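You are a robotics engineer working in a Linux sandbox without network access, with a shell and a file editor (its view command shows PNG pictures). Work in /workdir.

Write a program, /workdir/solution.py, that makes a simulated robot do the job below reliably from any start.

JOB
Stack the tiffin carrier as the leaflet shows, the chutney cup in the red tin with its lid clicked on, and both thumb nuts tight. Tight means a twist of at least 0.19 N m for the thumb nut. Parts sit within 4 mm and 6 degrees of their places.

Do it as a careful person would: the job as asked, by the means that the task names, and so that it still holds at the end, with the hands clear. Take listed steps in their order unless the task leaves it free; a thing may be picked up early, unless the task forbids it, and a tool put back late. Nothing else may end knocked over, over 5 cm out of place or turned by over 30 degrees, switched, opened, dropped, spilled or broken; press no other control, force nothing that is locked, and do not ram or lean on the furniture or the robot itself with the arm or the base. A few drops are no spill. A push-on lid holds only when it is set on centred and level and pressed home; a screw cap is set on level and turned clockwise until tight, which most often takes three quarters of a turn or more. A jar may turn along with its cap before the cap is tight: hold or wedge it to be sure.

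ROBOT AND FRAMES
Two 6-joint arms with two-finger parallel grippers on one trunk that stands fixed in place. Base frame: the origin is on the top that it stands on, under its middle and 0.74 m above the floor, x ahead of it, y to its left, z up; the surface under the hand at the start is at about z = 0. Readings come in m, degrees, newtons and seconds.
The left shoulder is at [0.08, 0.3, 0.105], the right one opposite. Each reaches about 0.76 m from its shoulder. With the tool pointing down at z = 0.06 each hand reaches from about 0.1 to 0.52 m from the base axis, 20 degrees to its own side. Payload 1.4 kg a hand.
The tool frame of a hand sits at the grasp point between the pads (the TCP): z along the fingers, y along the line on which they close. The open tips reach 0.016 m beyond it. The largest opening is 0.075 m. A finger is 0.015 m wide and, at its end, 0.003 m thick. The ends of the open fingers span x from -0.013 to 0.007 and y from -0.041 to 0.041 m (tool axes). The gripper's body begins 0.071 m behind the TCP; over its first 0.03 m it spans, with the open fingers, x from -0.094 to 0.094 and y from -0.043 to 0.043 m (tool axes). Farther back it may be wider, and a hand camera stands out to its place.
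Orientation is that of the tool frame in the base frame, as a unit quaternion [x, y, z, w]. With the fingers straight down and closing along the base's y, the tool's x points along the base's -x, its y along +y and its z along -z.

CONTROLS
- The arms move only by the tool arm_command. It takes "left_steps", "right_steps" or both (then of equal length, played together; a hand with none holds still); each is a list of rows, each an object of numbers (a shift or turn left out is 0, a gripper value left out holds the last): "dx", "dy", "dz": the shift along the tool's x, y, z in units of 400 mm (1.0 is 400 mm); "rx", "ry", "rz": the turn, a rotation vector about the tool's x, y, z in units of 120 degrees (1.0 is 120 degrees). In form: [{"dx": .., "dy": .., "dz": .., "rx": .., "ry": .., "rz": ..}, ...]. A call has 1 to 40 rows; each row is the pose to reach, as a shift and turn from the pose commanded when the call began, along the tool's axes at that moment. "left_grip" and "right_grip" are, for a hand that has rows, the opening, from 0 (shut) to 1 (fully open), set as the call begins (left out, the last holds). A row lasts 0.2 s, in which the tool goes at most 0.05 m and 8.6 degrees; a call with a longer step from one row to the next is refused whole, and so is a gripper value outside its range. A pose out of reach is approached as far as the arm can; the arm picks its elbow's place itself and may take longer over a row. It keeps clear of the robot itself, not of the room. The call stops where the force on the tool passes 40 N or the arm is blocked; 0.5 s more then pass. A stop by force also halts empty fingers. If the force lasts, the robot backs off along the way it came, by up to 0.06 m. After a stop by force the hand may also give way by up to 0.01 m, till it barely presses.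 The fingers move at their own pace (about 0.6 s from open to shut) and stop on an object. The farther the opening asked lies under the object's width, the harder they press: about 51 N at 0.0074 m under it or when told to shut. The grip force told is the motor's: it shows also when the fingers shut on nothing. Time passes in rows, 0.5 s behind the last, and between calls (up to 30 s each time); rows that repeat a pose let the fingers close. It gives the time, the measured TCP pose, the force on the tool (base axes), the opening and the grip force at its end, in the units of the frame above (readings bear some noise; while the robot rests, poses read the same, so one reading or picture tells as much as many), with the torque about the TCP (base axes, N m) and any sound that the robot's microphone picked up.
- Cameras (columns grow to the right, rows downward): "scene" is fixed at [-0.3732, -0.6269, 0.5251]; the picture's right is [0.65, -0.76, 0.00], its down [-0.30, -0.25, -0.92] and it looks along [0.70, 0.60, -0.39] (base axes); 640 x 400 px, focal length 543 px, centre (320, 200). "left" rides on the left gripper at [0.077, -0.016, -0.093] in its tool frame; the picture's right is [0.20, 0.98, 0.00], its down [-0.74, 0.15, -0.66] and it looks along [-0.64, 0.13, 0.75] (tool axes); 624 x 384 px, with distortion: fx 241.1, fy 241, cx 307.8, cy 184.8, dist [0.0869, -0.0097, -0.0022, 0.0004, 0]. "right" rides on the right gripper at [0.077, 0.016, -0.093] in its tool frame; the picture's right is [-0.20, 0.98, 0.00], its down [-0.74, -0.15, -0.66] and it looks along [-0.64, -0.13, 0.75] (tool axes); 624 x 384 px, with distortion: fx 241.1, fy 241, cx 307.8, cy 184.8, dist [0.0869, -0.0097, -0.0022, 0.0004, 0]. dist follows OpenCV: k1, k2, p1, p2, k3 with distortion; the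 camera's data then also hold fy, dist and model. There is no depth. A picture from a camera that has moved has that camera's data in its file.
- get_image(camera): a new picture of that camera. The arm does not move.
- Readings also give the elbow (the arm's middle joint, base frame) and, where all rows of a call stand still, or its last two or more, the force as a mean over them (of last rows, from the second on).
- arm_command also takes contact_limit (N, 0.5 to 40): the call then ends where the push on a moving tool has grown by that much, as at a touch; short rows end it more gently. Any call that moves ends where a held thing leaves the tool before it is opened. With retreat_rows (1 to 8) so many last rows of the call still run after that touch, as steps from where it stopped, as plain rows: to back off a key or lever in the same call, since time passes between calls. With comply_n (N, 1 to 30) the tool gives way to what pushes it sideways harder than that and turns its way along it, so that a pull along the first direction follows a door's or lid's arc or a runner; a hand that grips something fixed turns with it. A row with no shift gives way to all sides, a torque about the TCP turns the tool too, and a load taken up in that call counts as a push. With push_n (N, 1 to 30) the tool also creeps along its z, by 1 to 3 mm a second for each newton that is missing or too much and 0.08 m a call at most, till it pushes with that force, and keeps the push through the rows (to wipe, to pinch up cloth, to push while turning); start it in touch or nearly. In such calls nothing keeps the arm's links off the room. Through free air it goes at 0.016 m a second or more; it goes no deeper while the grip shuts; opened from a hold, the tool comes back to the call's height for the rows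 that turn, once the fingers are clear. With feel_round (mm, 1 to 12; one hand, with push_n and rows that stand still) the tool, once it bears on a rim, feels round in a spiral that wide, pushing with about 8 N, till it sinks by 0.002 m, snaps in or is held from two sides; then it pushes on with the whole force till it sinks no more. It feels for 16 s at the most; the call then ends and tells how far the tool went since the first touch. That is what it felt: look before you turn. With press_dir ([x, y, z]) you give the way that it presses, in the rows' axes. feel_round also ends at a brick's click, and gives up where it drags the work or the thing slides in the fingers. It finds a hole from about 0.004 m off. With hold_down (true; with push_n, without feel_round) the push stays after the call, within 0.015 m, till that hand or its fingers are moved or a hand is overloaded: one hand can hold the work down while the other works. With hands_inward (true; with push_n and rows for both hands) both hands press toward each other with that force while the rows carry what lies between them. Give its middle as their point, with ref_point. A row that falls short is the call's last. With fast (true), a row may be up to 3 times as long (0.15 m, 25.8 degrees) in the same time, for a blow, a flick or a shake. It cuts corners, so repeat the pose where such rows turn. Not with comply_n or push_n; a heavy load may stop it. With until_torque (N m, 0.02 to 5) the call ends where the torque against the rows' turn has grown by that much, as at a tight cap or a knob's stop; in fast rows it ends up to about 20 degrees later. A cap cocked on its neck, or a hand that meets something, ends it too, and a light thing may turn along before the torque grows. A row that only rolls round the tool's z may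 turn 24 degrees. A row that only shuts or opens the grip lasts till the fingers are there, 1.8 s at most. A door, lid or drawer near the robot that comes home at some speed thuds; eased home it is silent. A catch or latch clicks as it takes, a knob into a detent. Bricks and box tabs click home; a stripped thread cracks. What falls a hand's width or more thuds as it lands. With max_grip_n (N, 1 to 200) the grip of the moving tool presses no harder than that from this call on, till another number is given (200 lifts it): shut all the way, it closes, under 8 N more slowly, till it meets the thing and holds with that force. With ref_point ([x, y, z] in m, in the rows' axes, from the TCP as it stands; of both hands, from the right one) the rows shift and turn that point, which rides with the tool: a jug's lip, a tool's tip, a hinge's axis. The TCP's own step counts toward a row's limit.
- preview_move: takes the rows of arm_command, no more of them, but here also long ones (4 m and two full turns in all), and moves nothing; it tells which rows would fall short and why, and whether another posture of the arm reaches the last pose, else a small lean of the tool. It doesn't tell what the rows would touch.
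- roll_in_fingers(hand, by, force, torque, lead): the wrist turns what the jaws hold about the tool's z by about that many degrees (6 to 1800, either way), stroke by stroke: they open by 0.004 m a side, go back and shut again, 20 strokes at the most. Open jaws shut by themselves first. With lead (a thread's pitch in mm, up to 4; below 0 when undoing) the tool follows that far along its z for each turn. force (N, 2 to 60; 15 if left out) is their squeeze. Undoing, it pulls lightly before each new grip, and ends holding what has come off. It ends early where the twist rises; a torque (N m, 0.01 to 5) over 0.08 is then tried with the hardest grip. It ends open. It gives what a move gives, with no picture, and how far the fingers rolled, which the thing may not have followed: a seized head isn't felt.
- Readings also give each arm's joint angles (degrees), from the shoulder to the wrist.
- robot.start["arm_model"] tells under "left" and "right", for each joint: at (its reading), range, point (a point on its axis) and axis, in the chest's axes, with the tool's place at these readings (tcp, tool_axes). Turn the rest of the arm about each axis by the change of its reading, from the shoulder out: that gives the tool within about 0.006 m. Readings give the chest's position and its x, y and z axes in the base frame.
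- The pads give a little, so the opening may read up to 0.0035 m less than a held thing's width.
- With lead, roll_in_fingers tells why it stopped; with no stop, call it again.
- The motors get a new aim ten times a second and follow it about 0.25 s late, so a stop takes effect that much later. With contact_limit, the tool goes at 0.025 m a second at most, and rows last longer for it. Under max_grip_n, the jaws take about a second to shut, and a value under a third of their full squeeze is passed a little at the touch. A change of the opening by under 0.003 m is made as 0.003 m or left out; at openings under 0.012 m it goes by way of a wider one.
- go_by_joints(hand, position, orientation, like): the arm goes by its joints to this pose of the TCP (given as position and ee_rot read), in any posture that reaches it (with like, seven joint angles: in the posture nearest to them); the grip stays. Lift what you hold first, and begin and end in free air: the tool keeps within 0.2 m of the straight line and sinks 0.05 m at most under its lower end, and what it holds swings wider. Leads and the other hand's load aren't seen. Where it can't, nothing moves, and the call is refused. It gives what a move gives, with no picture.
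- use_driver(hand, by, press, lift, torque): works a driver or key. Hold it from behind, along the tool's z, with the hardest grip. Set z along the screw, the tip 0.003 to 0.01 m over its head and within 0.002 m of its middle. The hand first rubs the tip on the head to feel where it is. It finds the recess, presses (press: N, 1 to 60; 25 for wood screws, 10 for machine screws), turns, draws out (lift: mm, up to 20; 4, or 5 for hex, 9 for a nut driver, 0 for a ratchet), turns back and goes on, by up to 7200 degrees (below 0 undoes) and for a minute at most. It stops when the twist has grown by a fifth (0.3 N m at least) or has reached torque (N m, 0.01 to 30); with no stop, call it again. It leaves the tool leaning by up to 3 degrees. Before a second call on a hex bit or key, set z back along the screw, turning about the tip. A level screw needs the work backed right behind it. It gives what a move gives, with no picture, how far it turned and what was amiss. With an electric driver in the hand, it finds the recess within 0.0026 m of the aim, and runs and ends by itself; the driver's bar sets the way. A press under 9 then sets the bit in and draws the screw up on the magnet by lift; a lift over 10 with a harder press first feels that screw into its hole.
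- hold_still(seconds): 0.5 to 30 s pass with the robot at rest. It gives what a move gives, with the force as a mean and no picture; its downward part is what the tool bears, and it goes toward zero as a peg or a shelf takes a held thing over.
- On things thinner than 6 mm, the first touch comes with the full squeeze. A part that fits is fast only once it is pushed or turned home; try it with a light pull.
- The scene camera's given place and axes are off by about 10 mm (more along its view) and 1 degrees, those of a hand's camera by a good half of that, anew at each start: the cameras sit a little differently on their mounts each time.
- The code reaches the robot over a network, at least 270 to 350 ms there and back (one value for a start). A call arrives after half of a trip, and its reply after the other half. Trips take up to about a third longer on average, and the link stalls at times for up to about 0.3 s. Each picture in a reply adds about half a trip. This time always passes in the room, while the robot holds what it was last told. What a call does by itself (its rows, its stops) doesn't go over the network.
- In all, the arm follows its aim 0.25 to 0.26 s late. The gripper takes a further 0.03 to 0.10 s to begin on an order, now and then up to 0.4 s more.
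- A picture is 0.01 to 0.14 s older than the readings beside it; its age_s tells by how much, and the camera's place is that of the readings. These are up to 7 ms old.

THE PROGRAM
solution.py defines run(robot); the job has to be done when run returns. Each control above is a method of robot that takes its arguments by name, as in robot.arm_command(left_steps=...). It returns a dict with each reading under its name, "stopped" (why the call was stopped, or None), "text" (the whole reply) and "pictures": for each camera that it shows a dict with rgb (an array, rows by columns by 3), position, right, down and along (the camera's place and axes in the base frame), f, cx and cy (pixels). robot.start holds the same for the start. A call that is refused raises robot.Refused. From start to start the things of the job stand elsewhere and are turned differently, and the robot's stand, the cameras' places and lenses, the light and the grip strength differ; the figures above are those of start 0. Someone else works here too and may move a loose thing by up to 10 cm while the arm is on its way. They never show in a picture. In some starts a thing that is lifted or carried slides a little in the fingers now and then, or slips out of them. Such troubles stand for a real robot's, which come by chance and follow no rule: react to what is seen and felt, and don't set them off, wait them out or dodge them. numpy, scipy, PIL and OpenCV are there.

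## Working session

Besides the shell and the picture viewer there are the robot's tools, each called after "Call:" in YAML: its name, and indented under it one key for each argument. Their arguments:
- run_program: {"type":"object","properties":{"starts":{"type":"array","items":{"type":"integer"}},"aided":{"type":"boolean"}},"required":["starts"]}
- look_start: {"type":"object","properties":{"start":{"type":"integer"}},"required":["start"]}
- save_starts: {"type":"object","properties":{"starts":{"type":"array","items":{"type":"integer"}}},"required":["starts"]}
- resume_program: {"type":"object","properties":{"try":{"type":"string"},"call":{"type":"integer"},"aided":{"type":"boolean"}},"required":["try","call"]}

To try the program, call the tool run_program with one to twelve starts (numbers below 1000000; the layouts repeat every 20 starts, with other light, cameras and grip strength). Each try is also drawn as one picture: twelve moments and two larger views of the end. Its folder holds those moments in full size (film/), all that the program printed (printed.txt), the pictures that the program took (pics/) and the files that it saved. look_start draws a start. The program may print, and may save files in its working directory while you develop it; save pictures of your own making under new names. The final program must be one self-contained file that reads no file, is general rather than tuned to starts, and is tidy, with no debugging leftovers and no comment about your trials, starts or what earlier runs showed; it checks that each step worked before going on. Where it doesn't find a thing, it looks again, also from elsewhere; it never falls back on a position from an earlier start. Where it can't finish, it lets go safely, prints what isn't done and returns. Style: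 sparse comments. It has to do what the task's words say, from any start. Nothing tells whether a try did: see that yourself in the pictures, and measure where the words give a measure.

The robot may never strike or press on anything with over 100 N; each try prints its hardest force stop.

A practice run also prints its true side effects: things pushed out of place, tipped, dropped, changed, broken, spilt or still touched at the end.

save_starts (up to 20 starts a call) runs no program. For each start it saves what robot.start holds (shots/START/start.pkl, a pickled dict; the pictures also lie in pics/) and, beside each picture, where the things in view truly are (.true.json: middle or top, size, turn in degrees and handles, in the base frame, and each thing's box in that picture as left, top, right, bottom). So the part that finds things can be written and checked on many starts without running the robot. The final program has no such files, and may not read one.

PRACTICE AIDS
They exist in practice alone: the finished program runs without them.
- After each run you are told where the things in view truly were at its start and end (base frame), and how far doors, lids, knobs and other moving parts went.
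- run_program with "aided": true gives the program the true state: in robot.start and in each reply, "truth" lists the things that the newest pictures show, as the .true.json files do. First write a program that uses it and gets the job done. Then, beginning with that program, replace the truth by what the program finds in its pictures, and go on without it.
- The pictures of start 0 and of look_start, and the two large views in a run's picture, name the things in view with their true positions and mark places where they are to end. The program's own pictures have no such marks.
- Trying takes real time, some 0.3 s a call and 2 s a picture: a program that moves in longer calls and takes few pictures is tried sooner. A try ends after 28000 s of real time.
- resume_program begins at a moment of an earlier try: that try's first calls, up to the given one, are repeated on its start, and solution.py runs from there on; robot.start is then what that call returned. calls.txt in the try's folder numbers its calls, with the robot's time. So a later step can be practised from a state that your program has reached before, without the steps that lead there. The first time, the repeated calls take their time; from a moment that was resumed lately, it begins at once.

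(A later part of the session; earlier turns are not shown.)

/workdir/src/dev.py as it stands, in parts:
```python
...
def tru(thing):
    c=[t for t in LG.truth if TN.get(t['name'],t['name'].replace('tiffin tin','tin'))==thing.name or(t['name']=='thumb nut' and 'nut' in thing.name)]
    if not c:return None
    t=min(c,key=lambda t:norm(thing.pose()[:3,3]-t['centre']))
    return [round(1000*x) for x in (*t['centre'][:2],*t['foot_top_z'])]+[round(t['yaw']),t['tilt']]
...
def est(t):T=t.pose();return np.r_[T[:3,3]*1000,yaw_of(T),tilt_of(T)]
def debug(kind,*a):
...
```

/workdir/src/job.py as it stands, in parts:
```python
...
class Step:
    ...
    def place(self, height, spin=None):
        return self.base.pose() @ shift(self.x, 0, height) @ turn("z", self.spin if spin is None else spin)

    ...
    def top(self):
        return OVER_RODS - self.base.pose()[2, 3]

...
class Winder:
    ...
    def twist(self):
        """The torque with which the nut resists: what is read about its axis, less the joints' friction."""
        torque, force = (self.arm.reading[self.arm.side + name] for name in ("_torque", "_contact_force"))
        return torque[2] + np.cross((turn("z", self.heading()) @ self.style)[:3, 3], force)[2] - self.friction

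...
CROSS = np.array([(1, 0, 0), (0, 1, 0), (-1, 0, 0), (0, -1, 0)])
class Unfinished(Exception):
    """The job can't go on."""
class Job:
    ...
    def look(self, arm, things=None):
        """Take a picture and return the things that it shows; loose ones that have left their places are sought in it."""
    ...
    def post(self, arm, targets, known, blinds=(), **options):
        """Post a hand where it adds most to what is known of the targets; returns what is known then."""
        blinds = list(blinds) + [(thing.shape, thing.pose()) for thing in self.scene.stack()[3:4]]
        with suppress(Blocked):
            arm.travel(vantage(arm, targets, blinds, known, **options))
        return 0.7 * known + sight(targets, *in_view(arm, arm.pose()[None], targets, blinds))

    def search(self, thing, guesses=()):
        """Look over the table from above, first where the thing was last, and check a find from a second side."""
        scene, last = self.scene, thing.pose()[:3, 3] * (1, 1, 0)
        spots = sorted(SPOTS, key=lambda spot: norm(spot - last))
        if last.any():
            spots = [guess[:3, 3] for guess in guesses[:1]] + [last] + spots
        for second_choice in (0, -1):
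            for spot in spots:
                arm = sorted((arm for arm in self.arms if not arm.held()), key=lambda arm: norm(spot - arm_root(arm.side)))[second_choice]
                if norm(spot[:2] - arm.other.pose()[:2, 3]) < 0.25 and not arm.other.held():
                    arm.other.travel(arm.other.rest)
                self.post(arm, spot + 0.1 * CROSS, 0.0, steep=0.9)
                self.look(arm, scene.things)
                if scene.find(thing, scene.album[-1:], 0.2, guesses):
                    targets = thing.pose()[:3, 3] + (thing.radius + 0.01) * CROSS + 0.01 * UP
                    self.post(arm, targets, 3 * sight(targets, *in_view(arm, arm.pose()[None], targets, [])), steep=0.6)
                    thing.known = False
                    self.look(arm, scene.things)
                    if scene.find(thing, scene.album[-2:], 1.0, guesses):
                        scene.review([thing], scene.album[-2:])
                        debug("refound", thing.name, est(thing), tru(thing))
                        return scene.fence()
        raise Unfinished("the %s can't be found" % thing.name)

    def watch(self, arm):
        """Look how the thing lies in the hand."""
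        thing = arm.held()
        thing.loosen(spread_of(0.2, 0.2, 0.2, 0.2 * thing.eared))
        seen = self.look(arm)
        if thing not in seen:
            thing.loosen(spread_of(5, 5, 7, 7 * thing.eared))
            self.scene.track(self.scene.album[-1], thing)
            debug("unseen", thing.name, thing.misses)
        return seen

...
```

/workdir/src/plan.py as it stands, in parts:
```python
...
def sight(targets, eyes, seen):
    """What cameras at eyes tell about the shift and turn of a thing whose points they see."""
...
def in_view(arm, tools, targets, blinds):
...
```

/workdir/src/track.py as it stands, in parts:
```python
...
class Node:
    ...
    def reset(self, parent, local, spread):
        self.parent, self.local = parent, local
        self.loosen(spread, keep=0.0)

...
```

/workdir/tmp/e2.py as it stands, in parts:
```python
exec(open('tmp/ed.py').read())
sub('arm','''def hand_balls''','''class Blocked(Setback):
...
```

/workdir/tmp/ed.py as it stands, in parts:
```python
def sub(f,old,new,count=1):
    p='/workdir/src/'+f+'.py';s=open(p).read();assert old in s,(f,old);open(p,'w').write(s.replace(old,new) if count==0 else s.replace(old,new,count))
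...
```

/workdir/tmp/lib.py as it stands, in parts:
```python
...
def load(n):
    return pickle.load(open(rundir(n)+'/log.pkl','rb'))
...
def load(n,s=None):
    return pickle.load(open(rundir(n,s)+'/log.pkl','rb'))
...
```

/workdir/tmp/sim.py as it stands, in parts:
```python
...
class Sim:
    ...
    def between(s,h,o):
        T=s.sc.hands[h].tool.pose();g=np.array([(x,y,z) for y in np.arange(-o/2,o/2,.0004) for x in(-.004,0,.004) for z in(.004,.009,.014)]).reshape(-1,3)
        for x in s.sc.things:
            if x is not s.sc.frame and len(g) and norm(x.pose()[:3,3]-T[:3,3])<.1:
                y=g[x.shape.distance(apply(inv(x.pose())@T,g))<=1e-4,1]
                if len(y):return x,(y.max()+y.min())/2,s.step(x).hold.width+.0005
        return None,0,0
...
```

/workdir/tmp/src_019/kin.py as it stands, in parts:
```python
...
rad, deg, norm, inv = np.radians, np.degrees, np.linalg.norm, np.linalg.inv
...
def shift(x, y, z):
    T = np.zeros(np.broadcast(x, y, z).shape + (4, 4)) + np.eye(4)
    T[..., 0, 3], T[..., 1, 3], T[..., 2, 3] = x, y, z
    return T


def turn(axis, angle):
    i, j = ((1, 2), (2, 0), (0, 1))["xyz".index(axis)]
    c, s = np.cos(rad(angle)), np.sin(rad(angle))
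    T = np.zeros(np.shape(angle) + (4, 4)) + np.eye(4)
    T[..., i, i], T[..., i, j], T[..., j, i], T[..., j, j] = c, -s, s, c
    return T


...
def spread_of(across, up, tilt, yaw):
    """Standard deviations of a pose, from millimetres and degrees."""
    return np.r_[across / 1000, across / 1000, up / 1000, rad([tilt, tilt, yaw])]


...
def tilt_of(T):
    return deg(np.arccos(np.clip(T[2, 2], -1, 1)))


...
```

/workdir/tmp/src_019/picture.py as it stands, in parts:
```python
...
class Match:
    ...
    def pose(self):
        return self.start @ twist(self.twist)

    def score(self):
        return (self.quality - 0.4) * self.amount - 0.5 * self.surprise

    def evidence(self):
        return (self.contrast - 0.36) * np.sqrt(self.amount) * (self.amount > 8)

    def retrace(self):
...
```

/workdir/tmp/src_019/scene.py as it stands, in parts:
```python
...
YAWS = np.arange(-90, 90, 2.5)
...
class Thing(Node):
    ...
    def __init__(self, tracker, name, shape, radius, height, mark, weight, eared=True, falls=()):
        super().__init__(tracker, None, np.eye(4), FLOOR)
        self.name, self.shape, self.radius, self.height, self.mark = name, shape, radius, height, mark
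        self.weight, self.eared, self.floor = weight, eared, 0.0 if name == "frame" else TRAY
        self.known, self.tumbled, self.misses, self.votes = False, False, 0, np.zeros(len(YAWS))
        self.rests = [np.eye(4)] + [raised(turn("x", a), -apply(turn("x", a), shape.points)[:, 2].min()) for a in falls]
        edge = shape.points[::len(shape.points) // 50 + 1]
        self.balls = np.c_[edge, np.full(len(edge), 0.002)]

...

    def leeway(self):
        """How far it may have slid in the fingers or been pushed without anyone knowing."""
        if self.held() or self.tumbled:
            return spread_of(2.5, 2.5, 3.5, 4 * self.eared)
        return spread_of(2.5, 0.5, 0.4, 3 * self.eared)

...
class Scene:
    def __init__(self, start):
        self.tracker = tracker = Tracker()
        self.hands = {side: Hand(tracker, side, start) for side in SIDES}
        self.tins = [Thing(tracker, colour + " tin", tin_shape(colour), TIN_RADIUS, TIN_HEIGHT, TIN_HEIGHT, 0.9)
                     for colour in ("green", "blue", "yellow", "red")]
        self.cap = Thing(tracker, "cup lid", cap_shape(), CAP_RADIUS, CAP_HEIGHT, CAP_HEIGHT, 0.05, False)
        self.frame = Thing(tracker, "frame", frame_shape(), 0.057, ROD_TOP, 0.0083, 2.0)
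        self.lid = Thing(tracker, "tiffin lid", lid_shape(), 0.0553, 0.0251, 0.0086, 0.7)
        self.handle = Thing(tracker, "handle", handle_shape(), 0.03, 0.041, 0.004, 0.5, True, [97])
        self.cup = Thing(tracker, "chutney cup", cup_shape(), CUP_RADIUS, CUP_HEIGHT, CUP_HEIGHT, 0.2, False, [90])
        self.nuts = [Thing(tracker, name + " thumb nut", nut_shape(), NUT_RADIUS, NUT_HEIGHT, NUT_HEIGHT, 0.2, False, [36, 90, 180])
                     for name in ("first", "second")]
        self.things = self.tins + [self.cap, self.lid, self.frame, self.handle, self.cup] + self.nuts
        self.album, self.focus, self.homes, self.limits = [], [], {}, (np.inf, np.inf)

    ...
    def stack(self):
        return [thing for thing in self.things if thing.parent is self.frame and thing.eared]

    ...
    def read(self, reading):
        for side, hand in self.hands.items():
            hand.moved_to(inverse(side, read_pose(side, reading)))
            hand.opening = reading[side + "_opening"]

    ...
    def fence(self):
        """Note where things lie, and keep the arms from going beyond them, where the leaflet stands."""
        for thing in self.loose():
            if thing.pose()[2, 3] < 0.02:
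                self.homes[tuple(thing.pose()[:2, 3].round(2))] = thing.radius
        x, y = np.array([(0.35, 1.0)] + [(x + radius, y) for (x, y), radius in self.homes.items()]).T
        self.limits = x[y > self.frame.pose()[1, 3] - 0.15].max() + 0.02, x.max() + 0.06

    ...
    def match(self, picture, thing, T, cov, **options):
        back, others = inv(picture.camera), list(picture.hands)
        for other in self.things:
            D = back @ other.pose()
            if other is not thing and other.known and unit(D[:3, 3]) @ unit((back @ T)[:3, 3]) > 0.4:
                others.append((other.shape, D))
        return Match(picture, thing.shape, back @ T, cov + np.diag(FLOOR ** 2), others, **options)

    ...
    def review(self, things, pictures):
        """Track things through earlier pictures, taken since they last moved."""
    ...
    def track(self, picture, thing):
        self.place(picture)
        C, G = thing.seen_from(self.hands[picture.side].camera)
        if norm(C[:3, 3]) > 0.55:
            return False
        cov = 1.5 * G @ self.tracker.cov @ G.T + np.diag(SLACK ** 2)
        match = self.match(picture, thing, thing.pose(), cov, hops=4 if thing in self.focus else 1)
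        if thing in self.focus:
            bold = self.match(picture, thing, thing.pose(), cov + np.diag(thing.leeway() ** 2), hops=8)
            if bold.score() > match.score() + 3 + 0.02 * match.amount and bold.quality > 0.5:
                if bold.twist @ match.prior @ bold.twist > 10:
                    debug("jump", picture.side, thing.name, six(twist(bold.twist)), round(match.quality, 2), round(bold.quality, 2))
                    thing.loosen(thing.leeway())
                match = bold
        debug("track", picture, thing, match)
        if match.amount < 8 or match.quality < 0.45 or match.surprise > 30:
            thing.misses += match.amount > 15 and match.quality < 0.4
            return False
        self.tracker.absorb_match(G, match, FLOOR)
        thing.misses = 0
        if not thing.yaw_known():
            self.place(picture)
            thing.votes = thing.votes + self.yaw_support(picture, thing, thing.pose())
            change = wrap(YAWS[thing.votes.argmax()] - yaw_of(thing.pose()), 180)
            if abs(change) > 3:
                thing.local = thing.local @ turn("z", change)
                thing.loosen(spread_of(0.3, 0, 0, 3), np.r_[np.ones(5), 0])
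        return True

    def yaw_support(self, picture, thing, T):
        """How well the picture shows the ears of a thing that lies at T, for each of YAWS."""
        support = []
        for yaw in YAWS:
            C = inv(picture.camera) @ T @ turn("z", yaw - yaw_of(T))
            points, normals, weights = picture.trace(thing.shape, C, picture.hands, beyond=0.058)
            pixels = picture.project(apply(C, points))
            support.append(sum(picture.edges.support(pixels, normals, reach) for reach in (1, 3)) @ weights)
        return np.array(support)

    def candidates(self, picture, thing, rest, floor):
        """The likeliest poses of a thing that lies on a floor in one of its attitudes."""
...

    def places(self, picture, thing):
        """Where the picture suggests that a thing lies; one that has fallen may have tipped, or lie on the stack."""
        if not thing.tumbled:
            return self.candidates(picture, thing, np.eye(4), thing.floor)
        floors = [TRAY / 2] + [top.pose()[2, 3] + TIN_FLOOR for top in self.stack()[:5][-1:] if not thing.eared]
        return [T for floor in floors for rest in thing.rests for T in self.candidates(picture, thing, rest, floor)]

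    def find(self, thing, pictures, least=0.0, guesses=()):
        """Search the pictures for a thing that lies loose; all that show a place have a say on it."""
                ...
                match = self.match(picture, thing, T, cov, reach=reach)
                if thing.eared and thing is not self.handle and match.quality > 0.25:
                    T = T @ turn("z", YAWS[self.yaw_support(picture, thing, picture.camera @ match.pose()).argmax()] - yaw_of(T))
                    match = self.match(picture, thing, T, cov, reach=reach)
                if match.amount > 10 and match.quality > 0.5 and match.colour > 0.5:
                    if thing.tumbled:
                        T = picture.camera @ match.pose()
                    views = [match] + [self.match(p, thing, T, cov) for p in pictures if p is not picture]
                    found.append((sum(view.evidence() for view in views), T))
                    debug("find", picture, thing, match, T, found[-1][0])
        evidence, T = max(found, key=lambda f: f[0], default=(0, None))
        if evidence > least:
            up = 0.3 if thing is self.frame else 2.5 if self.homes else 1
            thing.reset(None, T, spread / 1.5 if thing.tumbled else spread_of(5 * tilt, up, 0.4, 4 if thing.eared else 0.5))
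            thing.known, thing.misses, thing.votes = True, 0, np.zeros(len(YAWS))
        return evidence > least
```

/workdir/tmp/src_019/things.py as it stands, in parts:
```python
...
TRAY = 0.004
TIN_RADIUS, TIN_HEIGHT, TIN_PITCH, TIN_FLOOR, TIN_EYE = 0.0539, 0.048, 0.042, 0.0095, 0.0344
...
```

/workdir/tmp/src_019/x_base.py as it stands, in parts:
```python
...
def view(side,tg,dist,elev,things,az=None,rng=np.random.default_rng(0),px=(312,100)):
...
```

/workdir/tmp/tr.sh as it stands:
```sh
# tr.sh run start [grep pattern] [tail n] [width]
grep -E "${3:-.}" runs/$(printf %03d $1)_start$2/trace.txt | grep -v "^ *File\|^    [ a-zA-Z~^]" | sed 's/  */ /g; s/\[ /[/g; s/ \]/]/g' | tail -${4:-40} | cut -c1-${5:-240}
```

```bash
cd /workdir; export OMP_NUM_THREADS=1; cat > tmp/e1.py <<'E'
exec(open('tmp/ed.py').read())
S='src/scene.py'
sub(S,'''        self.known, self.tumbled, self.misses, self.votes = False, False, 0, np.zeros(len(YAWS))
''','''        self.known, self.tumbled, self.misses, self.votes, self.doubt = False, False, 0, np.zeros(len(YAWS)), 0.0
        self.middle = shift(0, 0, 0.0091 if "nut" in name else height / 2)
''')
sub(S,'''[90])
''','''[90, 180])
''')
sub(S,'''                match = bold
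        debug("track", picture, thing, match)
''','''                match = bold
            if thing.tumbled and len(thing.rests) > 2 and self.turned_over(picture, thing, match, cov):
                return self.track(picture, thing)
        debug("track", picture, thing, match)
''')
sub(S,'''    def yaw_support(self''','''    def turned_over(self, picture, thing, match, cov):
        """A round thing that has fallen looks much the same either way up; turn it over once the pictures speak for that."""
        flip = thing.middle @ turn("x", 180) @ inv(thing.middle)
        rival = self.match(picture, thing, thing.pose() @ flip, cov + np.diag(thing.leeway() ** 2), hops=8)
        thing.doubt = max(thing.doubt + (rival.score() - match.score()) * (rival.amount > 30), -15)
        debug("note flip", thing.name, *np.round([match.amount, match.quality, rival.amount, rival.quality, thing.doubt], 2).tolist())
        if thing.doubt < 6 or rival.quality < 0.45:
            return False
        thing.reset(thing.parent, thing.local @ flip @ twist(rival.twist), thing.leeway())
        thing.doubt = -6
        return True

    def yaw_support(self''')
sub(S,'''    def places(self, picture, thing):
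        """Where the picture suggests that a thing lies; one that has fallen may have tipped, or lie on the stack."""
        if not thing.tumbled:
            return self.candidates(picture, thing, np.eye(4), thing.floor)
        floors = [TRAY / 2] + [top.pose()[2, 3] + TIN_FLOOR for top in self.stack()[:5][-1:] if not thing.eared]
        return [T for floor in floors for rest in thing.rests for T in self.candidates(picture, thing, rest, floor)]
''','''    def floors(self, thing):
        """The heights at which a thing that has fallen may lie: on the table, or on top of the stack."""
        return [TRAY / 2] + [top.pose()[2, 3] + TIN_FLOOR for top in self.stack()[:5][-1:] if not thing.eared]

    def places(self, picture, thing):
        if not thing.tumbled:
            return self.candidates(picture, thing, np.eye(4), thing.floor)
        return [T for floor in self.floors(thing) for rest in thing.rests for T in self.candidates(picture, thing, rest, floor)]
''')
sub(S,'''                    found.append((sum(view.evidence() for view in views), T))
''','''                    found.append((sum(view.evidence(thing.rolls()) for view in views), T))
''')
sub(S,'''            thing.known, thing.misses, thing.votes = True, 0, np.zeros(len(YAWS))
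        return evidence > least''','''            thing.known, thing.misses, thing.votes = True, 0, np.zeros(len(YAWS))
        return evidence > least

    def orient(self, thing, pictures):
        """Try every attitude for a round thing that has fallen, at the place where the first picture showed it."""
        for picture in pictures:
            self.place(picture)
        eye, middle, poses = pictures[0].camera[:3, 3], (thing.pose() @ thing.middle)[:3, 3], [thing.pose()]
        floor = min(self.floors(thing), key=lambda z: abs(z - middle[2]))
        for rest in thing.rests:
            height = floor + (rest @ thing.middle)[2, 3]
            centre = eye + (middle - eye) * (height - eye[2]) / (middle[2] - eye[2])
            yaws = np.arange(0, 360, 15.0 if 1 < tilt_of(rest) < 179 else 360)
            poses += list(shift(*centre) @ turn("z", yaws) @ turn("x", tilt_of(rest)) @ inv(thing.middle))
        spread = spread_of(4, 4, 5, 0.5)
        fits = [[self.match(picture, thing, T, np.diag(spread ** 2)) for picture in pictures] for T in poses]
        ranks = np.argsort([-sum(view.score() for view in views) for views in fits])
        for k in ranks[:3]:
            debug("note orient", round(tilt_of(poses[k])), np.round(poses[k][:3, 2], 2).tolist(), [(round(v.score()), round(v.quality, 2), round(v.colour, 2)) for v in fits[k]])
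        if sum(view.amount > 10 and view.quality > 0.48 and view.colour > 0.5 for view in fits[ranks[0]]) >= len(pictures) - 1:
            thing.reset(None, poses[ranks[0]], spread)
            thing.known, thing.misses, thing.doubt = True, 0, 0.0
        return thing.known''')
sub(S,'''    def leeway(self):''','''    def rolls(self):
        return self.tumbled and not self.eared

    def leeway(self):''')
sub(S,'if thing.tumbled and len(thing.rests) > 2 and','if thing.rolls() and thing is not self.cap and')
sub('src/picture.py','''    def evidence(self):
        return (self.contrast - 0.36) * np.sqrt(self.amount) * (self.amount > 8)
''','''    def evidence(self, lenient):
        return (self.contrast - (0.28 if lenient else 0.36)) * np.sqrt(self.amount) * (self.amount > 8)
''')
J='src/job.py'
between(J,'''                if scene.find(thing, scene.album[-1:], 0.2, guesses):''','''        raise Unfinished("the %s can't be found"''','''                if scene.find(thing, scene.album[-1:], 0.2, guesses) and self.verify(arm, thing, guesses):
                    debug("refound", thing.name, est(thing), tru(thing))
                    return scene.fence()
''')
sub(J,'''    def watch(self, arm):''','''    def verify(self, arm, thing, guesses):
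        """Check a find from other sides."""
        scene, targets = self.scene, (thing.pose() @ thing.middle)[:3, 3] + (thing.radius + 0.01) * CROSS
        known, count = 3 * sight(targets, *in_view(arm, arm.pose()[None], targets, [])), 3 if thing.rolls() else 2
        for _ in range(count - 1):
            thing.known = True
            known = self.post(arm, targets, known, steep=0.6)
            thing.known = False
            self.look(arm, scene.things)
        pictures = scene.album[-count:]
        if scene.orient(thing, pictures) if thing.rolls() else scene.find(thing, pictures, 1.0, guesses):
            scene.review([thing], pictures)
        return thing.known

    def watch(self, arm):''')
sub(J,'first where the thing was last, and check a find from a second side.','first where the thing was last.')
E
python tmp/e1.py; sed -n '/def search/,/def watch/p' src/job.py; cat tmp/ed.py; sed -n 1,200p tmp/sim.py | head -120
```

```text
    def search(self, thing, guesses=()):
        """Look over the table from above, first where the thing was last, and check a find from a second side."""
        scene, last = self.scene, thing.pose()[:3, 3] * (1, 1, 0)
        spots = sorted(SPOTS, key=lambda spot: norm(spot - last))
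        if last.any():
            spots = [guess[:3, 3] for guess in guesses[:1]] + [last] + spots
        for second_choice in (0, -1):
            for spot in spots:
                arm = sorted((arm for arm in self.arms if not arm.held()), key=lambda arm: norm(spot - arm_root(arm.side)))[second_choice]
                if norm(spot[:2] - arm.other.pose()[:2, 3]) < 0.25 and not arm.other.held():
                    arm.other.travel(arm.other.rest)
                self.post(arm, spot + 0.1 * CROSS, 0.0, steep=0.9)
                self.look(arm, scene.things)
                if scene.find(thing, scene.album[-1:], 0.2, guesses):
                    targets = thing.pose()[:3, 3] + (thing.radius + 0.01) * CROSS + 0.01 * UP
                    self.post(arm, targets, 3 * sight(targets, *in_view(arm, arm.pose()[None], targets, [])), steep=0.6)
                    thing.known = False
                    self.look(arm, scene.things)
                    if scene.find(thing, scene.album[-2:], 1.0, guesses):
                        scene.review([thing], scene.album[-2:])
                        debug("refound", thing.name, est(thing), tru(thing))
                        return scene.fence()
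        raise Unfinished("the %s can't be found" % thing.name)

    def watch(self, arm):
def sub(f,old,new,count=1):
    p='/workdir/src/'+f+'.py';s=open(p).read();assert old in s,(f,old);open(p,'w').write(s.replace(old,new) if count==0 else s.replace(old,new,count))
def between(f,a,b,new):
    p='/workdir/src/'+f+'.py';s=open(p).read();i=s.index(a);j=s.index(b,i+1) if b else len(s);open(p,'w').write(s[:i]+new+s[j:])
# own kinematic toy world with ray-cast pictures: closed-loop test of control flow. sim.py layout first_step last_step [event...]
exec(open('tmp/lib.py').read());use('kin','shapes','things','picture','track','scene','arm','plan','job','dev')
LAY=pickle.load(open('tmp/layouts.pkl','rb'));PROBE=0;CAP=1e9
COL={'green':(60,150,70),'blue':(50,90,200),'yellow':(220,190,40),'red':(200,45,40),'orange':(235,130,30),'brass':(190,160,60),'steel':(170,172,175),None:(45,45,48)}
def cast(shape,o,d):
    t=np.full(len(d),np.inf);N=np.zeros((len(d),3))
    def put(tt,ok,n):
        ok=ok&(tt>.005)&(tt<t);t[ok]=tt[ok];N[ok]=n[ok] if n.ndim==2 else n
    with np.errstate(all='ignore'):
        for back,R,r,lo,hi in shape.tubes:
            p=apply(back,o);v=d@back[:3,:3].T
            for z in(lo,hi):
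                tt=(z-p[2])/v[:,2];q=np.hypot(p[0]+tt*v[:,0],p[1]+tt*v[:,1]);put(tt,(q<R)&(q>=r),back[2,:3])
            a=(v[:,:2]**2).sum(1);b=v[:,:2]@p[:2]
            for rr,s in((R,-1),(r,1)):
                if rr:
                    tt=(-b+s*np.sqrt(b*b-a*(p[:2]@p[:2]-rr*rr)))/a;h=p+tt[:,None]*v;put(tt,(h[:,2]>lo)&(h[:,2]<hi),(h*(1,1,0)/rr)@back[:3,:3])
        for P in shape.hulls:
            rate=d@P[:,:3].T;tt=-(P[:,:3]@o+P[:,3])/rate;e=np.where(rate<0,tt,-np.inf);put(e.max(1),e.max(1)<np.where(rate>=0,tt,np.inf).min(1),P[e.argmax(1),:3])
    return t,N
class Body:pass
class Sim:
    Refused=KeyError
    def __init__(s,l,seed=0):
        s.rng=rng=np.random.default_rng(seed);s.start=start=pickle.load(open(f'shots/{l}/start.pkl','rb'));s.r={k:v for k,v in start.items() if k!='pictures'};s.r.update(text='',stopped=None)
        s.aim={h:read_pose(h,start) for h in SIDES};s.t=0;s.sc=sc=Scene(start);s.steps=leaflet(sc);nuts=list(sc.nuts);s.rays={};s.events=[];s.held={};s.slip={};s.since=0;s.snapped=False
        for h,H in sc.hands.items():
            H.linkage.correct(rng.normal(size=11)*np.sqrt(np.diag(sc.tracker.cov)[H.linkage.slots])*.7);H.camera.correct(rng.normal(size=6)*spread_of(2,4,.3,.3))
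            L=H.lens;u=np.dstack(np.meshgrid(np.arange(624.),np.arange(384.))).reshape(-1,1,2)
            x=cv2.undistortPoints(u,np.array([[L.focal[0],0,L.centre[0]],[0,L.focal[1],L.centre[1]],[0,0,1]]),np.array(L.dist))[:,0];x=np.c_[x,np.ones(len(x))];s.rays[h]=x/norm(x,axis=1,keepdims=True)
        for t in LAY[l]:
            t=LAY[l][t] if isinstance(t,(str,int)) else t
            n=TN.get(t['name'],t['name'].replace('tiffin tin','tin'));th=nuts.pop(0) if n=='thumb nut' else next((x for x in sc.things if x.name==n),None)
            if th:th.local=standing(*t['centre'][:2],th.floor,t['yaw']);th.known=True
        for tube in[(.0109,0,.0,.0044)][:0]:pass
        for n in sc.nuts:n.shape.tubes[0]=(np.eye(4),NUT_RADIUS,.003,.004,NUT_HEIGHT);n.shape.tubes[1]=(np.eye(4),.0073,.004,0,.004)
        sc.cup.shape.tube(.021,0,0,.001);sc.frame.shape.tube(.055,0,0,.004)
        for e,g in zip(EARS,(-1,1)):sc.frame.shape.block((min(g*.059,g*.0777),-.0114,0),(max(g*.059,g*.0777),.0114,.004))
    def get_image(s,camera):
        sc=s.sc;H=sc.hands[camera];C=H.camera.pose();o=C[:3,3];d=s.rays[camera]@C[:3,:3].T
        with np.errstate(all='ignore'):t=np.where(d[:,2]<0,(.002-o[2])/d[:,2],9.)
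        p=o+t[:,None]*d;rgb=np.outer(1+.04*np.sin(p[:,1]*300+3*np.sin(p[:,0]*25)),(120,105,90.))
        for shape,T,c,R in[(x.shape,x.pose(),(0,0,x.height/2),np.hypot(x.height/2,.08 if x.eared else x.radius)+.003) for x in sc.things]+[(hand_shape(h,s.r[h+'_opening']),G.tool.pose(),(-.03,0,-.1),.15) for h,G in sc.hands.items()]:
            v=apply(T,c)-o;k=np.flatnonzero(d@v>np.sqrt(v@v-R*R)) if v@v>R*R else np.arange(len(d))
            if not len(k):continue
            tt,N=cast(shape,apply(inv(T),o),d[k]@T[:3,:3]);ok=tt<t[k];N=N[ok]@T[:3,:3].T;N*=-np.sign((N*d[k[ok]]).sum(1))[:,None];k=k[ok];t[k]=tt[ok]
            z=(o[2]+t[k]*d[k,2]-T[2,3])*(shape.colour is not None)
            rgb[k]=np.outer((.55+.4*N@unit((.3,.2,1)))*(.85+4*z.clip(0,.05)),COL[shape.colour])
        rgb=cv2.GaussianBlur(rgb.reshape(384,624,3),(0,0),.7)+s.rng.normal(size=(384,624,3))*2;s.t+=1
        Cn=read_pose(camera,s.r)@H.mount
        return dict(text='',truth=s.truth(),pictures={camera:dict(s.start['pictures'][camera],rgb=rgb.clip(0,255).astype(np.uint8),position=Cn[:3,3],right=Cn[:3,0],down=Cn[:3,1],along=Cn[:3,2])})
    def truth(s):return[dict(name='thumb nut' if 'nut' in x.name else x.name,centre=x.pose()[:3,3],foot_top_z=(x.pose()[2,3],0),yaw=yaw_of(x.pose()),tilt=round(tilt_of(x.pose()))) for x in s.sc.things]
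    def go_by_joints(s,hand,**k):s.aim[hand]=read_pose(hand,s.r);return dict(s.r,time_s=s.t)
    def between(s,h,o):
        T=s.sc.hands[h].tool.pose();g=np.array([(x,y,z) for y in np.arange(-o/2,o/2,.0004) for x in(-.004,0,.004) for z in(.004,.009,.014)]).reshape(-1,3)
        for x in s.sc.things:
            if x is not s.sc.frame and len(g) and norm(x.pose()[:3,3]-T[:3,3])<.1:
                y=g[x.shape.distance(apply(inv(x.pose())@T,g))<=1e-4,1]
                if len(y):return x,(y.max()+y.min())/2,s.step(x).hold.width+.0005
        return None,0,0
    def step(s,x):
        c=[t for t in s.steps if t.thing is x][0]
        if c.thread:c.x=ROD*np.sign((inv(s.sc.frame.pose())@x.pose())[0,3])
        return c
    def land(s,x):
        st=s.step(x);b,z=st.offsets()
        if b.max()<.008 and z.max()<st.mouth+.02 and(st.base.parent or st.base is s.sc.frame):x.reset(st.base,st.nearest_seat(),FLOOR)
        else:
            T=x.pose();rest=min(x.rests,key=lambda r:abs(tilt_of(r)-tilt_of(T)));yaw=yaw_of(T@inv(rest)) if tilt_of(rest)==0 else deg(np.arctan2(T[0,2],-T[1,2]))
            x.reset(None,standing(*T[:2,3],TRAY,yaw)@rest,FLOOR);say('SIM landed',x.name,est(x))
    def arm_command(s,**k):
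        stopped=None;heard='';sc=s.sc
        for h in SIDES:
            if h+'_steps' not in k:continue
            H=sc.hands[h];rows=k[h+'_steps'];n=len(rows);assert 1<=n<=40;q=inverse(h,read_pose(h,s.r));A=s.aim[h];nut=0;Y=H.tool.pose()
            if h+'_grip' in k:
                o=k[h+'_grip']*.075;x=s.held.get(h);s.slip[h]=.05 if o else .45
                if x and o>s.r[h+'_opening']:
                    del s.held[h]
                    if x.held():s.land(x)
                elif not x and o<s.r[h+'_opening']:
                    x,y,w=s.between(h,s.r[h+'_opening'])
                    if x and w>o:
                        s.held[h]=x;s.since=0
                        if not(s.step(x).thread and x.parent is sc.frame):x.reset(H.tool,shift(0,-y,0)@inv(H.tool.pose())@x.pose(),FLOOR)
                        s.r[h+'_opening']=w
                if h not in s.held:s.r[h+'_opening']=o
                s.r[h+'_grip_force']=20*(h in s.held)
            for row in rows:
                v=np.array([row.get(c,0) for c in('dx','dy','dz','rx','ry','rz')]);T=A@twist(v*np.repeat([.4,rad(120)],3));a=inverse(h,T);assert np.isfinite(a).all()
                load=burden(h,q);lag=LAG+LAG_BY_LOAD*np.abs(load);a=a+SAG_BY_LOAD*load;q=np.clip(q,a-lag,a+lag);before=H.tool.pose();H.linkage.move_to(q);s.aim[h]=T;x=s.held.get(h)
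                if x and x.parent is sc.frame:
                    x.local[2,3]=min(x.local[2,3],max(x.local[2,3]+yaw_of(H.tool.pose()@inv(before))/360*.001,.202-s.slip[h]/2160));nut=max(.202-x.local[2,3],0)*2160
                elif x:
                    st=s.step(x);b,z=st.offsets();low=st.seat if b.max()<.003 or(b.max()<.008 and z.mean()<st.mouth-.002) else st.mouth if b.max()<.008 else TRAY-st.base.pose()[2,3]
                    if z.mean()<low and tilt_of(x.pose())<15:x.local=inv(H.tool.pose())@raised(x.pose(),low-z.mean())
                if not x and s.r[h+'_opening']==0 and sc.cap.parent and norm(apply(H.tool.pose(),FINGERTIP)-apply(sc.cap.pose(),(0,0,0)))<.008 and not s.snapped:heard='snap';s.snapped=True
                B=Arm.balls(ARMS[h],q,s.r[h+'_opening'],False);room=sc.room(B[None],[t for t in sc.things if t is x]).min()
                if room<-.004 and s.r[h+'_opening']:s.bumps=min(getattr(s,'bumps',0),room);say('SIM bump',h,round(room*1000))
            s.r[h+'_torque']=[0,0,nut-.11*np.sign(yaw_of(H.tool.pose()@inv(Y)))+s.rng.normal()*.025];T=forward(h,q);s.r[h+'_position']=T[:3,3];s.r[h+'_ee_rot']=Rotation.from_matrix(T[:3,:3]).as_quat();s.since+=h in s.held
            for e in s.events[:1]:
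                if e(s,h):s.events.pop(0);stopped=getattr(s,'stop',None);s.stop=None
        s.t+=.2*n+.8
        return dict(s.r,time_s=s.t,stopped=stopped,heard=heard)
def drop(after,rest=0,dx=.03,dy=.03,yaw=40,z=TRAY,tilt=0):
    def e(s,h):
        x=s.held.get(h)
        if x and x.held() and s.since>=after:
            del s.held[h];s.r[h+'_opening']=0;s.r[h+'_grip_force']=20;s.stop='the held thing left the tool'
            if rest is None:s.land(x)
            else:x.reset(None,standing(*(x.pose()[:2,3]+(dx,dy)),z,yaw)@turn('x',tilt)@x.rests[rest],FLOOR)
            say('SIM dropped',x.name,est(x));return True
    return e
def move(name,dx,dy,yaw=0,near=.16):
    def e(s,h):
        x=next(t for t in s.sc.things if t.name==name)
        if JOB.scene.homes and norm((s.sc.hands[h].tool.pose()-x.pose())[:2,3])<near:x.local=shift(dx,dy,0)@x.local@turn('z',yaw);say('SIM moved',name,est(x));return True
    return e
def snapshot(tag):say('SNAP',tag)
def scenario(l,first,last,events=(),seed=0,survey=True):Traceback (most recent call last):
  File "/workdir/tmp/e1.py", line 3, in <module>
    sub(S,'''        self.known, self.tumbled, self.misses, self.votes = False, False, 0, np.zeros(len(YAWS))
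    ~~~^^^^^^^^^^^^^^^^^^^^^^^^^^^^^^^^^^^^^^^^^^^^^^^^^^^^^^^^^^^^^^^^^^^^^^^^^^^^^^^^^^^^^^^^^^^^^^^^^^^^^^
    ''','''        self.known, self.tumbled, self.misses, self.votes, self.doubt = False, False, 0, np.zeros(len(YAWS)), 0.0
    ^^^^^^^^^^^^^^^^^^^^^^^^^^^^^^^^^^^^^^^^^^^^^^^^^^^^^^^^^^^^^^^^^^^^^^^^^^^^^^^^^^^^^^^^^^^^^^^^^^^^^^^^^^^^^^^^^^^^^^^^
            self.middle = shift(0, 0, 0.0091 if "nut" in name else height / 2)
            ^^^^^^^^^^^^^^^^^^^^^^^^^^^^^^^^^^^^^^^^^^^^^^^^^^^^^^^^^^^^^^^^^^
    ''')
    ^^^^
  File "<string>", line 2, in sub
FileNotFoundError: [Errno 2] No such file or directory: '/workdir/src/src/scene.py.py'
```

```bash
cd /workdir; export OMP_NUM_THREADS=1; sed -i "s#S='src/scene.py'#S='scene'#; s#J='src/job.py'#J='job'#; s#sub('src/picture.py'#sub('picture'#; s#shift(0, 0, 0.0091 if \"nut\" in name else height / 2)#shift(0, 0, np.mean(shape.tubes[0][3:]))#" tmp/e1.py; python tmp/e1.py; sed -n '/def search/,/def watch/p' src/job.py; sed -n '/^def scenario/,$p' tmp/sim.py; grep -n "evidence" src/*.py tmp/fake.py | cut -c1-150
```

```text
    def search(self, thing, guesses=()):
        """Look over the table from above, first where the thing was last."""
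        scene, last = self.scene, thing.pose()[:3, 3] * (1, 1, 0)
        spots = sorted(SPOTS, key=lambda spot: norm(spot - last))
        if last.any():
            spots = [guess[:3, 3] for guess in guesses[:1]] + [last] + spots
        for second_choice in (0, -1):
            for spot in spots:
                arm = sorted((arm for arm in self.arms if not arm.held()), key=lambda arm: norm(spot - arm_root(arm.side)))[second_choice]
                if norm(spot[:2] - arm.other.pose()[:2, 3]) < 0.25 and not arm.other.held():
                    arm.other.travel(arm.other.rest)
                self.post(arm, spot + 0.1 * CROSS, 0.0, steep=0.9)
                self.look(arm, scene.things)
                if scene.find(thing, scene.album[-1:], 0.2, guesses) and self.verify(arm, thing, guesses):
                    debug("refound", thing.name, est(thing), tru(thing))
                    return scene.fence()
        raise Unfinished("the %s can't be found" % thing.name)

    def verify(self, arm, thing, guesses):
        """Check a find from other sides."""
        scene, targets = self.scene, (thing.pose() @ thing.middle)[:3, 3] + (thing.radius + 0.01) * CROSS
        known, count = 3 * sight(targets, *in_view(arm, arm.pose()[None], targets, [])), 3 if thing.rolls() else 2
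        for _ in range(count - 1):
            thing.known = True
            known = self.post(arm, targets, known, steep=0.6)
            thing.known = False
            self.look(arm, scene.things)
        pictures = scene.album[-count:]
        if scene.orient(thing, pictures) if thing.rolls() else scene.find(thing, pictures, 1.0, guesses):
            scene.review([thing], pictures)
        return thing.known

    def watch(self, arm):
def scenario(l,first,last,events=(),seed=0,survey=True):
    global LG,JOB,ARMS
    TRACE.clear();FITS.clear();DOTS.clear();t0=time.time();S=Sim(l,seed);ARMS={h:Arm(S,S.sc,h) for h in SIDES};LG=Logger(S);JOB=job=Job(LG)
    for st,mine in list(zip(S.steps,job.steps))[:first]:
        st.thing.reset(st.base,shift(st.x,0,st.seat),FLOOR);mine.thing.reset(mine.base,shift(st.x,0,st.seat),spread_of(1,.7,.7,1));mine.thing.known=True;mine.thing.votes[0]=99
    if first:job.scene.frame.reset(None,S.sc.frame.pose(),spread_of(2,.3,.4,2));job.scene.frame.known=True;job.scene.frame.votes[0]=99
    try:
        if first:
            for t,m in zip(S.sc.things,job.scene.things):
                if not m.known:m.reset(None,t.pose(),spread_of(2,1,.4,2));m.known=True;m.votes[0]=99
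            for a in job.arms:a.play(line(a.q,a.rest,.03),WIDEST);job.look(a,job.scene.loose());a.grip(0);job.look(a,job.scene.loose())
            job.scene.fence()
        else:job.survey()
        S.events=list(events)
        for st in job.steps[first:last]:say('SNAP',st.thing.name);job.persist(job.put,st)
        if last>10:job.persist(job.fasten,job.steps[-2:])
        job.persist(job.withdraw)
    except Exception:print('  !',repr(sys.exception()),[f'{f.name}:{f.lineno}' for f in traceback.extract_tb(sys.exception().__traceback__)[1:]])
    import re
    notes=[re.sub(r'\[ +','[',re.sub(' +',' ',x.split(None,2)[2]))[:90] for x in TRACE if any(w in x for w in('setback','SIM','refound','relay')) and 'bump' not in x]
    print(f'L{l} {first}-{last} sim {S.t:.0f}s cpu {time.time()-t0:.0f}s bump {getattr(S,"bumps",0)*1000:.0f} nuts',[round(max(.202-n.local[2,3],0)*2160,2) for n in S.sc.nuts if n.parent],'placed',[int(S.step(st.thing).seated()) for st in S.steps[first:last]],*['\n     '+n for n in notes[:14]],flush=True)
    d=f'runs/999_start{seed}';os.makedirs(d,exist_ok=True);os.chdir(d);LG.save();os.chdir('/workdir')
if __name__=='__main__':
    for a in sys.argv[1:]:eval('scenario('+a+')')
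src/picture.py:183:    def evidence(self, lenient):
src/scene.py:296:                    found.append((sum(view.evidence(thing.rolls()) for view in views), T))
src/scene.py:298:        evidence, T = max(found, key=lambda f: f[0], default=(0, None))
src/scene.py:299:        if evidence > least:
src/scene.py:303:        return evidence > least
```

```bash
cd /workdir; export OMP_NUM_THREADS=1; cat > tmp/e1.py <<'E'
exec(open('tmp/ed.py').read())
sub('scene','False, [90, 180])','False, [90])')
sub('scene','if thing.rolls() and thing is not self.cap and','if thing.tumbled and thing in self.nuts and')
sub('scene','A round thing that has fallen looks much the same either way up;','A nut that has fallen looks much the same either way up;')
E
python tmp/e1.py; (timeout 570 python tmp/sim.py "3,8,9,[drop(3,2,.03,.05,100)],1" "5,8,9,[drop(3,1,-.03,.05,200)],2" > tmp/s1.txt 2>&1 &) ; timeout 570 python tmp/sim.py "4,8,9,[drop(3,3,.03,.05,100)],3" "6,4,5,[drop(3,0,-.03,.05,200)],4" "7,5,6,[drop(3,0,-.03,.05,200)],5"; cat tmp/s1.txt
```

```text
  ! Unfinished("the first thumb nut can't be found") ['persist:700', 'put:562', 'search:241']
L4 8-9 sim 817s cpu 232s bump 0 nuts [] placed [0] 
     SIM dropped first thumb nut [289.6 -84. 18.3 100. 180. ] 
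     setback it slipped out of the fingers 
     refound first thumb nut [146.4 59.9 5.1 -135.1 35.8] [142, 64, 4, 0, -123, 0] 
     setback the first thumb nut isn't where it was 
     refound first thumb nut [147.9 60.8 3.1 -135.1 30.7] [142, 64, 4, 0, -123, 0] 
     setback the first thumb nut isn't where it was 
     refound first thumb nut [147.8 64.2 6.6 -105.3 36.3] [142, 64, 4, 0, -123, 0] 
     setback the first thumb nut isn't where it was
  ! Unfinished('no hand can take the chutney cup to its place') ['persist:704']
L6 4-5 sim 342s cpu 104s bump 0 nuts [] placed [0] 
     SIM dropped chutney cup [280.6 59.9 4. -160. 0. ] 
     setback it slipped out of the fingers 
     refound chutney cup [280.8 59.9 3.2 0. 1.2] [281, 60, 4, 0, -160, 0] 
     relay chutney cup [np.float64(inf), np.float64(inf)] 
     relay chutney cup [np.float64(inf), np.float64(inf)] 
     relay chutney cup [np.float64(inf), np.float64(inf)] 
     relay chutney cup [np.float64(inf), np.float64(inf)] 
     setback no hand can take the chutney cup to its place 
     refound chutney cup [280.7 59.8 3.9 -0. 1.7] [281, 60, 4, 0, -160, 0] 
     relay chutney cup [np.float64(inf), np.float64(inf)] 
     relay chutney cup [np.float64(inf), np.float64(inf)] 
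     relay chutney cup [np.float64(inf), np.float64(inf)] 
     relay chutney cup [np.float64(inf), np.float64(inf)] 
     setback no hand can take the chutney cup to its place
  ! Unfinished('no hand can take the cup lid to its place') ['persist:704']
L7 5-6 sim 230s cpu 56s bump 0 nuts [] placed [0] 
     SIM dropped cup lid [294.2 -79.3 4. -160. 0. ] 
     setback it slipped out of the fingers 
     refound cup lid [294.3 -79.6 3.7 -0. 0.7] [294, -79, 4, 0, -160, 0] 
     relay cup lid [np.float64(inf), np.float64(inf)] 
     relay cup lid [np.float64(inf), np.float64(inf)] 
     relay cup lid [np.float64(inf), np.float64(inf)] 
     relay cup lid [np.float64(inf), np.float64(inf)] 
     setback no hand can take the cup lid to its place 
     refound cup lid [294.6 -79.6 4.3 0.3 5.4] [294, -79, 4, 0, -160, 0] 
     relay cup lid [np.float64(inf), np.float64(inf)] 
     relay cup lid [np.float64(inf), np.float64(inf)] 
     relay cup lid [np.float64(inf), np.float64(inf)] 
     relay cup lid [np.float64(inf), np.float64(inf)] 
     setback no hand can take the cup lid to its place
L3 8-9 sim 394s cpu 78s bump -4 nuts [0] placed [1] 
     SIM dropped first thumb nut [380.1 24.3 16.7 100. 90. ] 
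     setback it slipped out of the fingers 
     refound second thumb nut [242. 58. 4. 0. 0.] [253, 77, 4, 0, -93, 0] 
     refound second thumb nut [250. 70. 4. 0. 0.] [253, 77, 4, 0, -93, 0] 
     refound first thumb nut [385.7 21.2 23.6 -80.5 92.1] [380, 24, 17, 0, 100, 90] 
     relay first thumb nut [np.float64(3.16), np.float64(4.52)] 
     SIM landed first thumb nut [300.3 71.4 18.3 89.1 180. ] 
     refound first thumb nut [299.3 69.1 -0.3 -0. 1.3] [300, 71, 18, 0, 89, 180] 
     setback out of the right arm's reach 
     setback out of the right arm's reach 
     setback the first thumb nut can't be set in place as it is held 
     SIM landed first thumb nut [311.5 71.7 18.3 130.2 180. ] 
     relay first thumb nut [np.float64(12.02), np.float64(11.86)] 
     SIM landed first thumb nut [311.1 71.6 18.3 148.1 180. ]
L5 8-9 sim 203s cpu 63s bump 0 nuts [0] placed [1] 
     SIM dropped first thumb nut [191.2 34.4 8.3 -160. 36. ] 
     setback it slipped out of the fingers 
     refound first thumb nut [218.2 132.9 22.9 72. 143.2] [213, 135, 4, 0, -90, 0] 
     relay first thumb nut [np.float64(12.62), np.float64(12.9)] 
     relay first thumb nut [np.float64(12.62), np.float64(12.9)] 
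     refound first thumb nut [188.4 32.6 6.2 -179.2 36.1] [191, 34, 8, 0, -160, 36] 
     setback the first thumb nut has been moved 
     setback no free way for the right arm 
     setback no free way for the right arm
```

```bash
cd /workdir; python - <<'E'
import pickle,numpy as np
L=pickle.load(open('tmp/layouts.pkl','rb'))
for l in (3,4,5,6,7):
    ts=L[l];ts=list(ts.values()) if isinstance(ts,dict) else ts
    print(l,[(t['name'].replace('tiffin ','').replace('chutney ','').replace('thumb ',''),*[round(1000*x) for x in t['centre'][:2]]) for t in ts if 'tin' not in t['name'].split()])
E
sh tmp/tr.sh 999 1 'orient|flip|refound|SIM|setback' 44 200
```

```text
3 [('frame', 356, -91), ('cup', 455, 67), ('lid', 434, -275), ('handle', 301, -486), ('cup lid', 375, 71), ('nut', 310, 74), ('nut', 253, 77), ('large tray', 370, -394), ('small tray', 365, 162), ('leaflet', 640, 220), ('roti cloth', 206, 631)]
4 [('frame', 266, -70), ('cup', 365, 85), ('lid', 342, -292), ('handle', 198, -470), ('cup lid', 294, 76), ('nut', 217, 113), ('nut', 142, 64), ('leaflet', 540, 238), ('large tray', 270, -380), ('small tray', 270, 175)]
5 [('frame', 286, -25), ('cup', 445, 116), ('lid', 390, -217), ('handle', 251, -399), ('cup lid', 343, 142), ('nut', 270, 135), ('nut', 213, 135), ('large tray', 320, -307), ('small tray', 320, 225), ('leaflet', 586, 263)]
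6 [('frame', 312, 12), ('cup', 493, 196), ('lid', 466, -172), ('handle', 300, -384), ('cup lid', 385, 185), ('nut', 320, 185), ('nut', 263, 185), ('small tray', 370, 275), ('large tray', 372, -294), ('leaflet', 640, 320)]
7 [('frame', 325, -129), ('cup', 442, 30), ('lid', 415, -351), ('handle', 238, -548), ('cup lid', 335, 35), ('nut', 253, 2), ('nut', 187, 20), ('large tray', 320, -430), ('small tray', 320, 125), ('leaflet', 594, 117), ('roti cloth', 156, 581)]
 48 129.4 note flip first thumb nut 43.34 0.73 44.87 0.65 -15.0
 52 151.2 note flip first thumb nut 39.25 0.47 38.18 0.47 -14.28
 54 156.6 note flip first thumb nut 47.71 0.38 43.0 0.44 -11.67
 54 156.6 refound first thumb nut [299.3 69.1 -0.3 -0. 1.3] [300, 71, 18, 0, 89, 180]
 54 156.6 note flip first thumb nut 52.87 0.86 56.97 0.8 -12.98
 54 156.6 setback out of the right arm's reach
 54 156.6 SIM bump right -4
 54 156.6 SIM bump right -4
 58 171.2 note flip first thumb nut 42.61 0.82 43.3 0.77 -14.86
 60 177.0 note flip first thumb nut 53.78 0.8 51.36 0.91 -9.97
 64 184.0 note flip first thumb nut 43.83 0.66 38.55 0.88 -2.89
 67 200.0 note flip first thumb nut 43.39 0.66 38.53 0.87 4.12
 68 200.0 note flip first thumb nut 41.39 0.67 44.74 0.95 17.6
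 68 200.0 note flip first thumb nut 43.09 0.95 41.27 0.69 -15.0
 68 200.0 setback out of the right arm's reach
 68 200.0 setback the first thumb nut can't be set in place as it is held
 72 218.4 note flip first thumb nut 39.0 0.86 43.82 0.66 -15.0
 73 222.8 SIM landed first thumb nut [311.5 71.7 18.3 130.2 180.]
 76 226.2 note flip first thumb nut 59.42 0.86 55.43 0.85 -15.0
 78 232.6 note flip first thumb nut 51.3 0.81 48.23 0.89 -12.49
 80 238.4 note flip first thumb nut 56.11 0.84 52.44 0.86 -13.23
 84 245.4 note flip first thumb nut 46.93 0.87 41.83 0.84 -15.0
 86 251.6 note flip first thumb nut 46.93 0.85 42.39 0.82 -15.0
 87 256.0 SIM landed first thumb nut [311.1 71.6 18.3 148.1 180.]
 90 259.4 note flip first thumb nut 54.16 0.81 50.53 0.86 -14.03
 94 281.0 note flip first thumb nut 43.51 0.82 45.45 0.82 -13.3
 96 286.6 note flip first thumb nut 43.19 0.89 48.76 0.71 -15.0
 100 293.8 note flip first thumb nut 32.62 0.77 37.64 0.67 -15.0
 102 300.8 note flip first thumb nut 34.69 0.76 37.52 0.59 -15.0
 103 305.2 SIM landed first thumb nut [299.5 70.5 16.7 -29.9 90.]
 106 308.6 note flip first thumb nut 28.14 0.8 33.02 0.48 -15.0
 109 319.6 note flip first thumb nut 33.22 0.8 37.02 0.71 -15.0
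 111 325.2 note flip first thumb nut 43.16 0.82 45.63 0.75 -15.0
 115 332.2 note flip first thumb nut 42.98 0.74 39.84 0.71 -15.0
 119 348.4 note flip first thumb nut 43.09 0.87 40.16 0.83 -15.0
 120 348.4 note flip first thumb nut 21.92 0.76 28.29 0.54 -15.0
 123 354.8 note flip first thumb nut 44.09 0.86 39.74 0.82 -15.0
 124 354.8 note flip first thumb nut 20.55 0.8 28.25 0.62 -15.0
 126 359.2 note flip first thumb nut 43.7 0.85 41.15 0.81 -15.0
 127 359.2 note flip first thumb nut 31.81 0.78 29.07 0.6 -15.0
 129 364.2 note flip first thumb nut 24.44 0.87 26.03 0.83 -15.0
 130 364.2 note flip first thumb nut 27.77 0.83 24.93 0.52 -15.0
 134 374.0 note flip first thumb nut 44.11 0.87 46.98 0.82 -15.0
 136 376.4 note flip first thumb nut 32.24 0.84 27.72 0.54 -15.0
```

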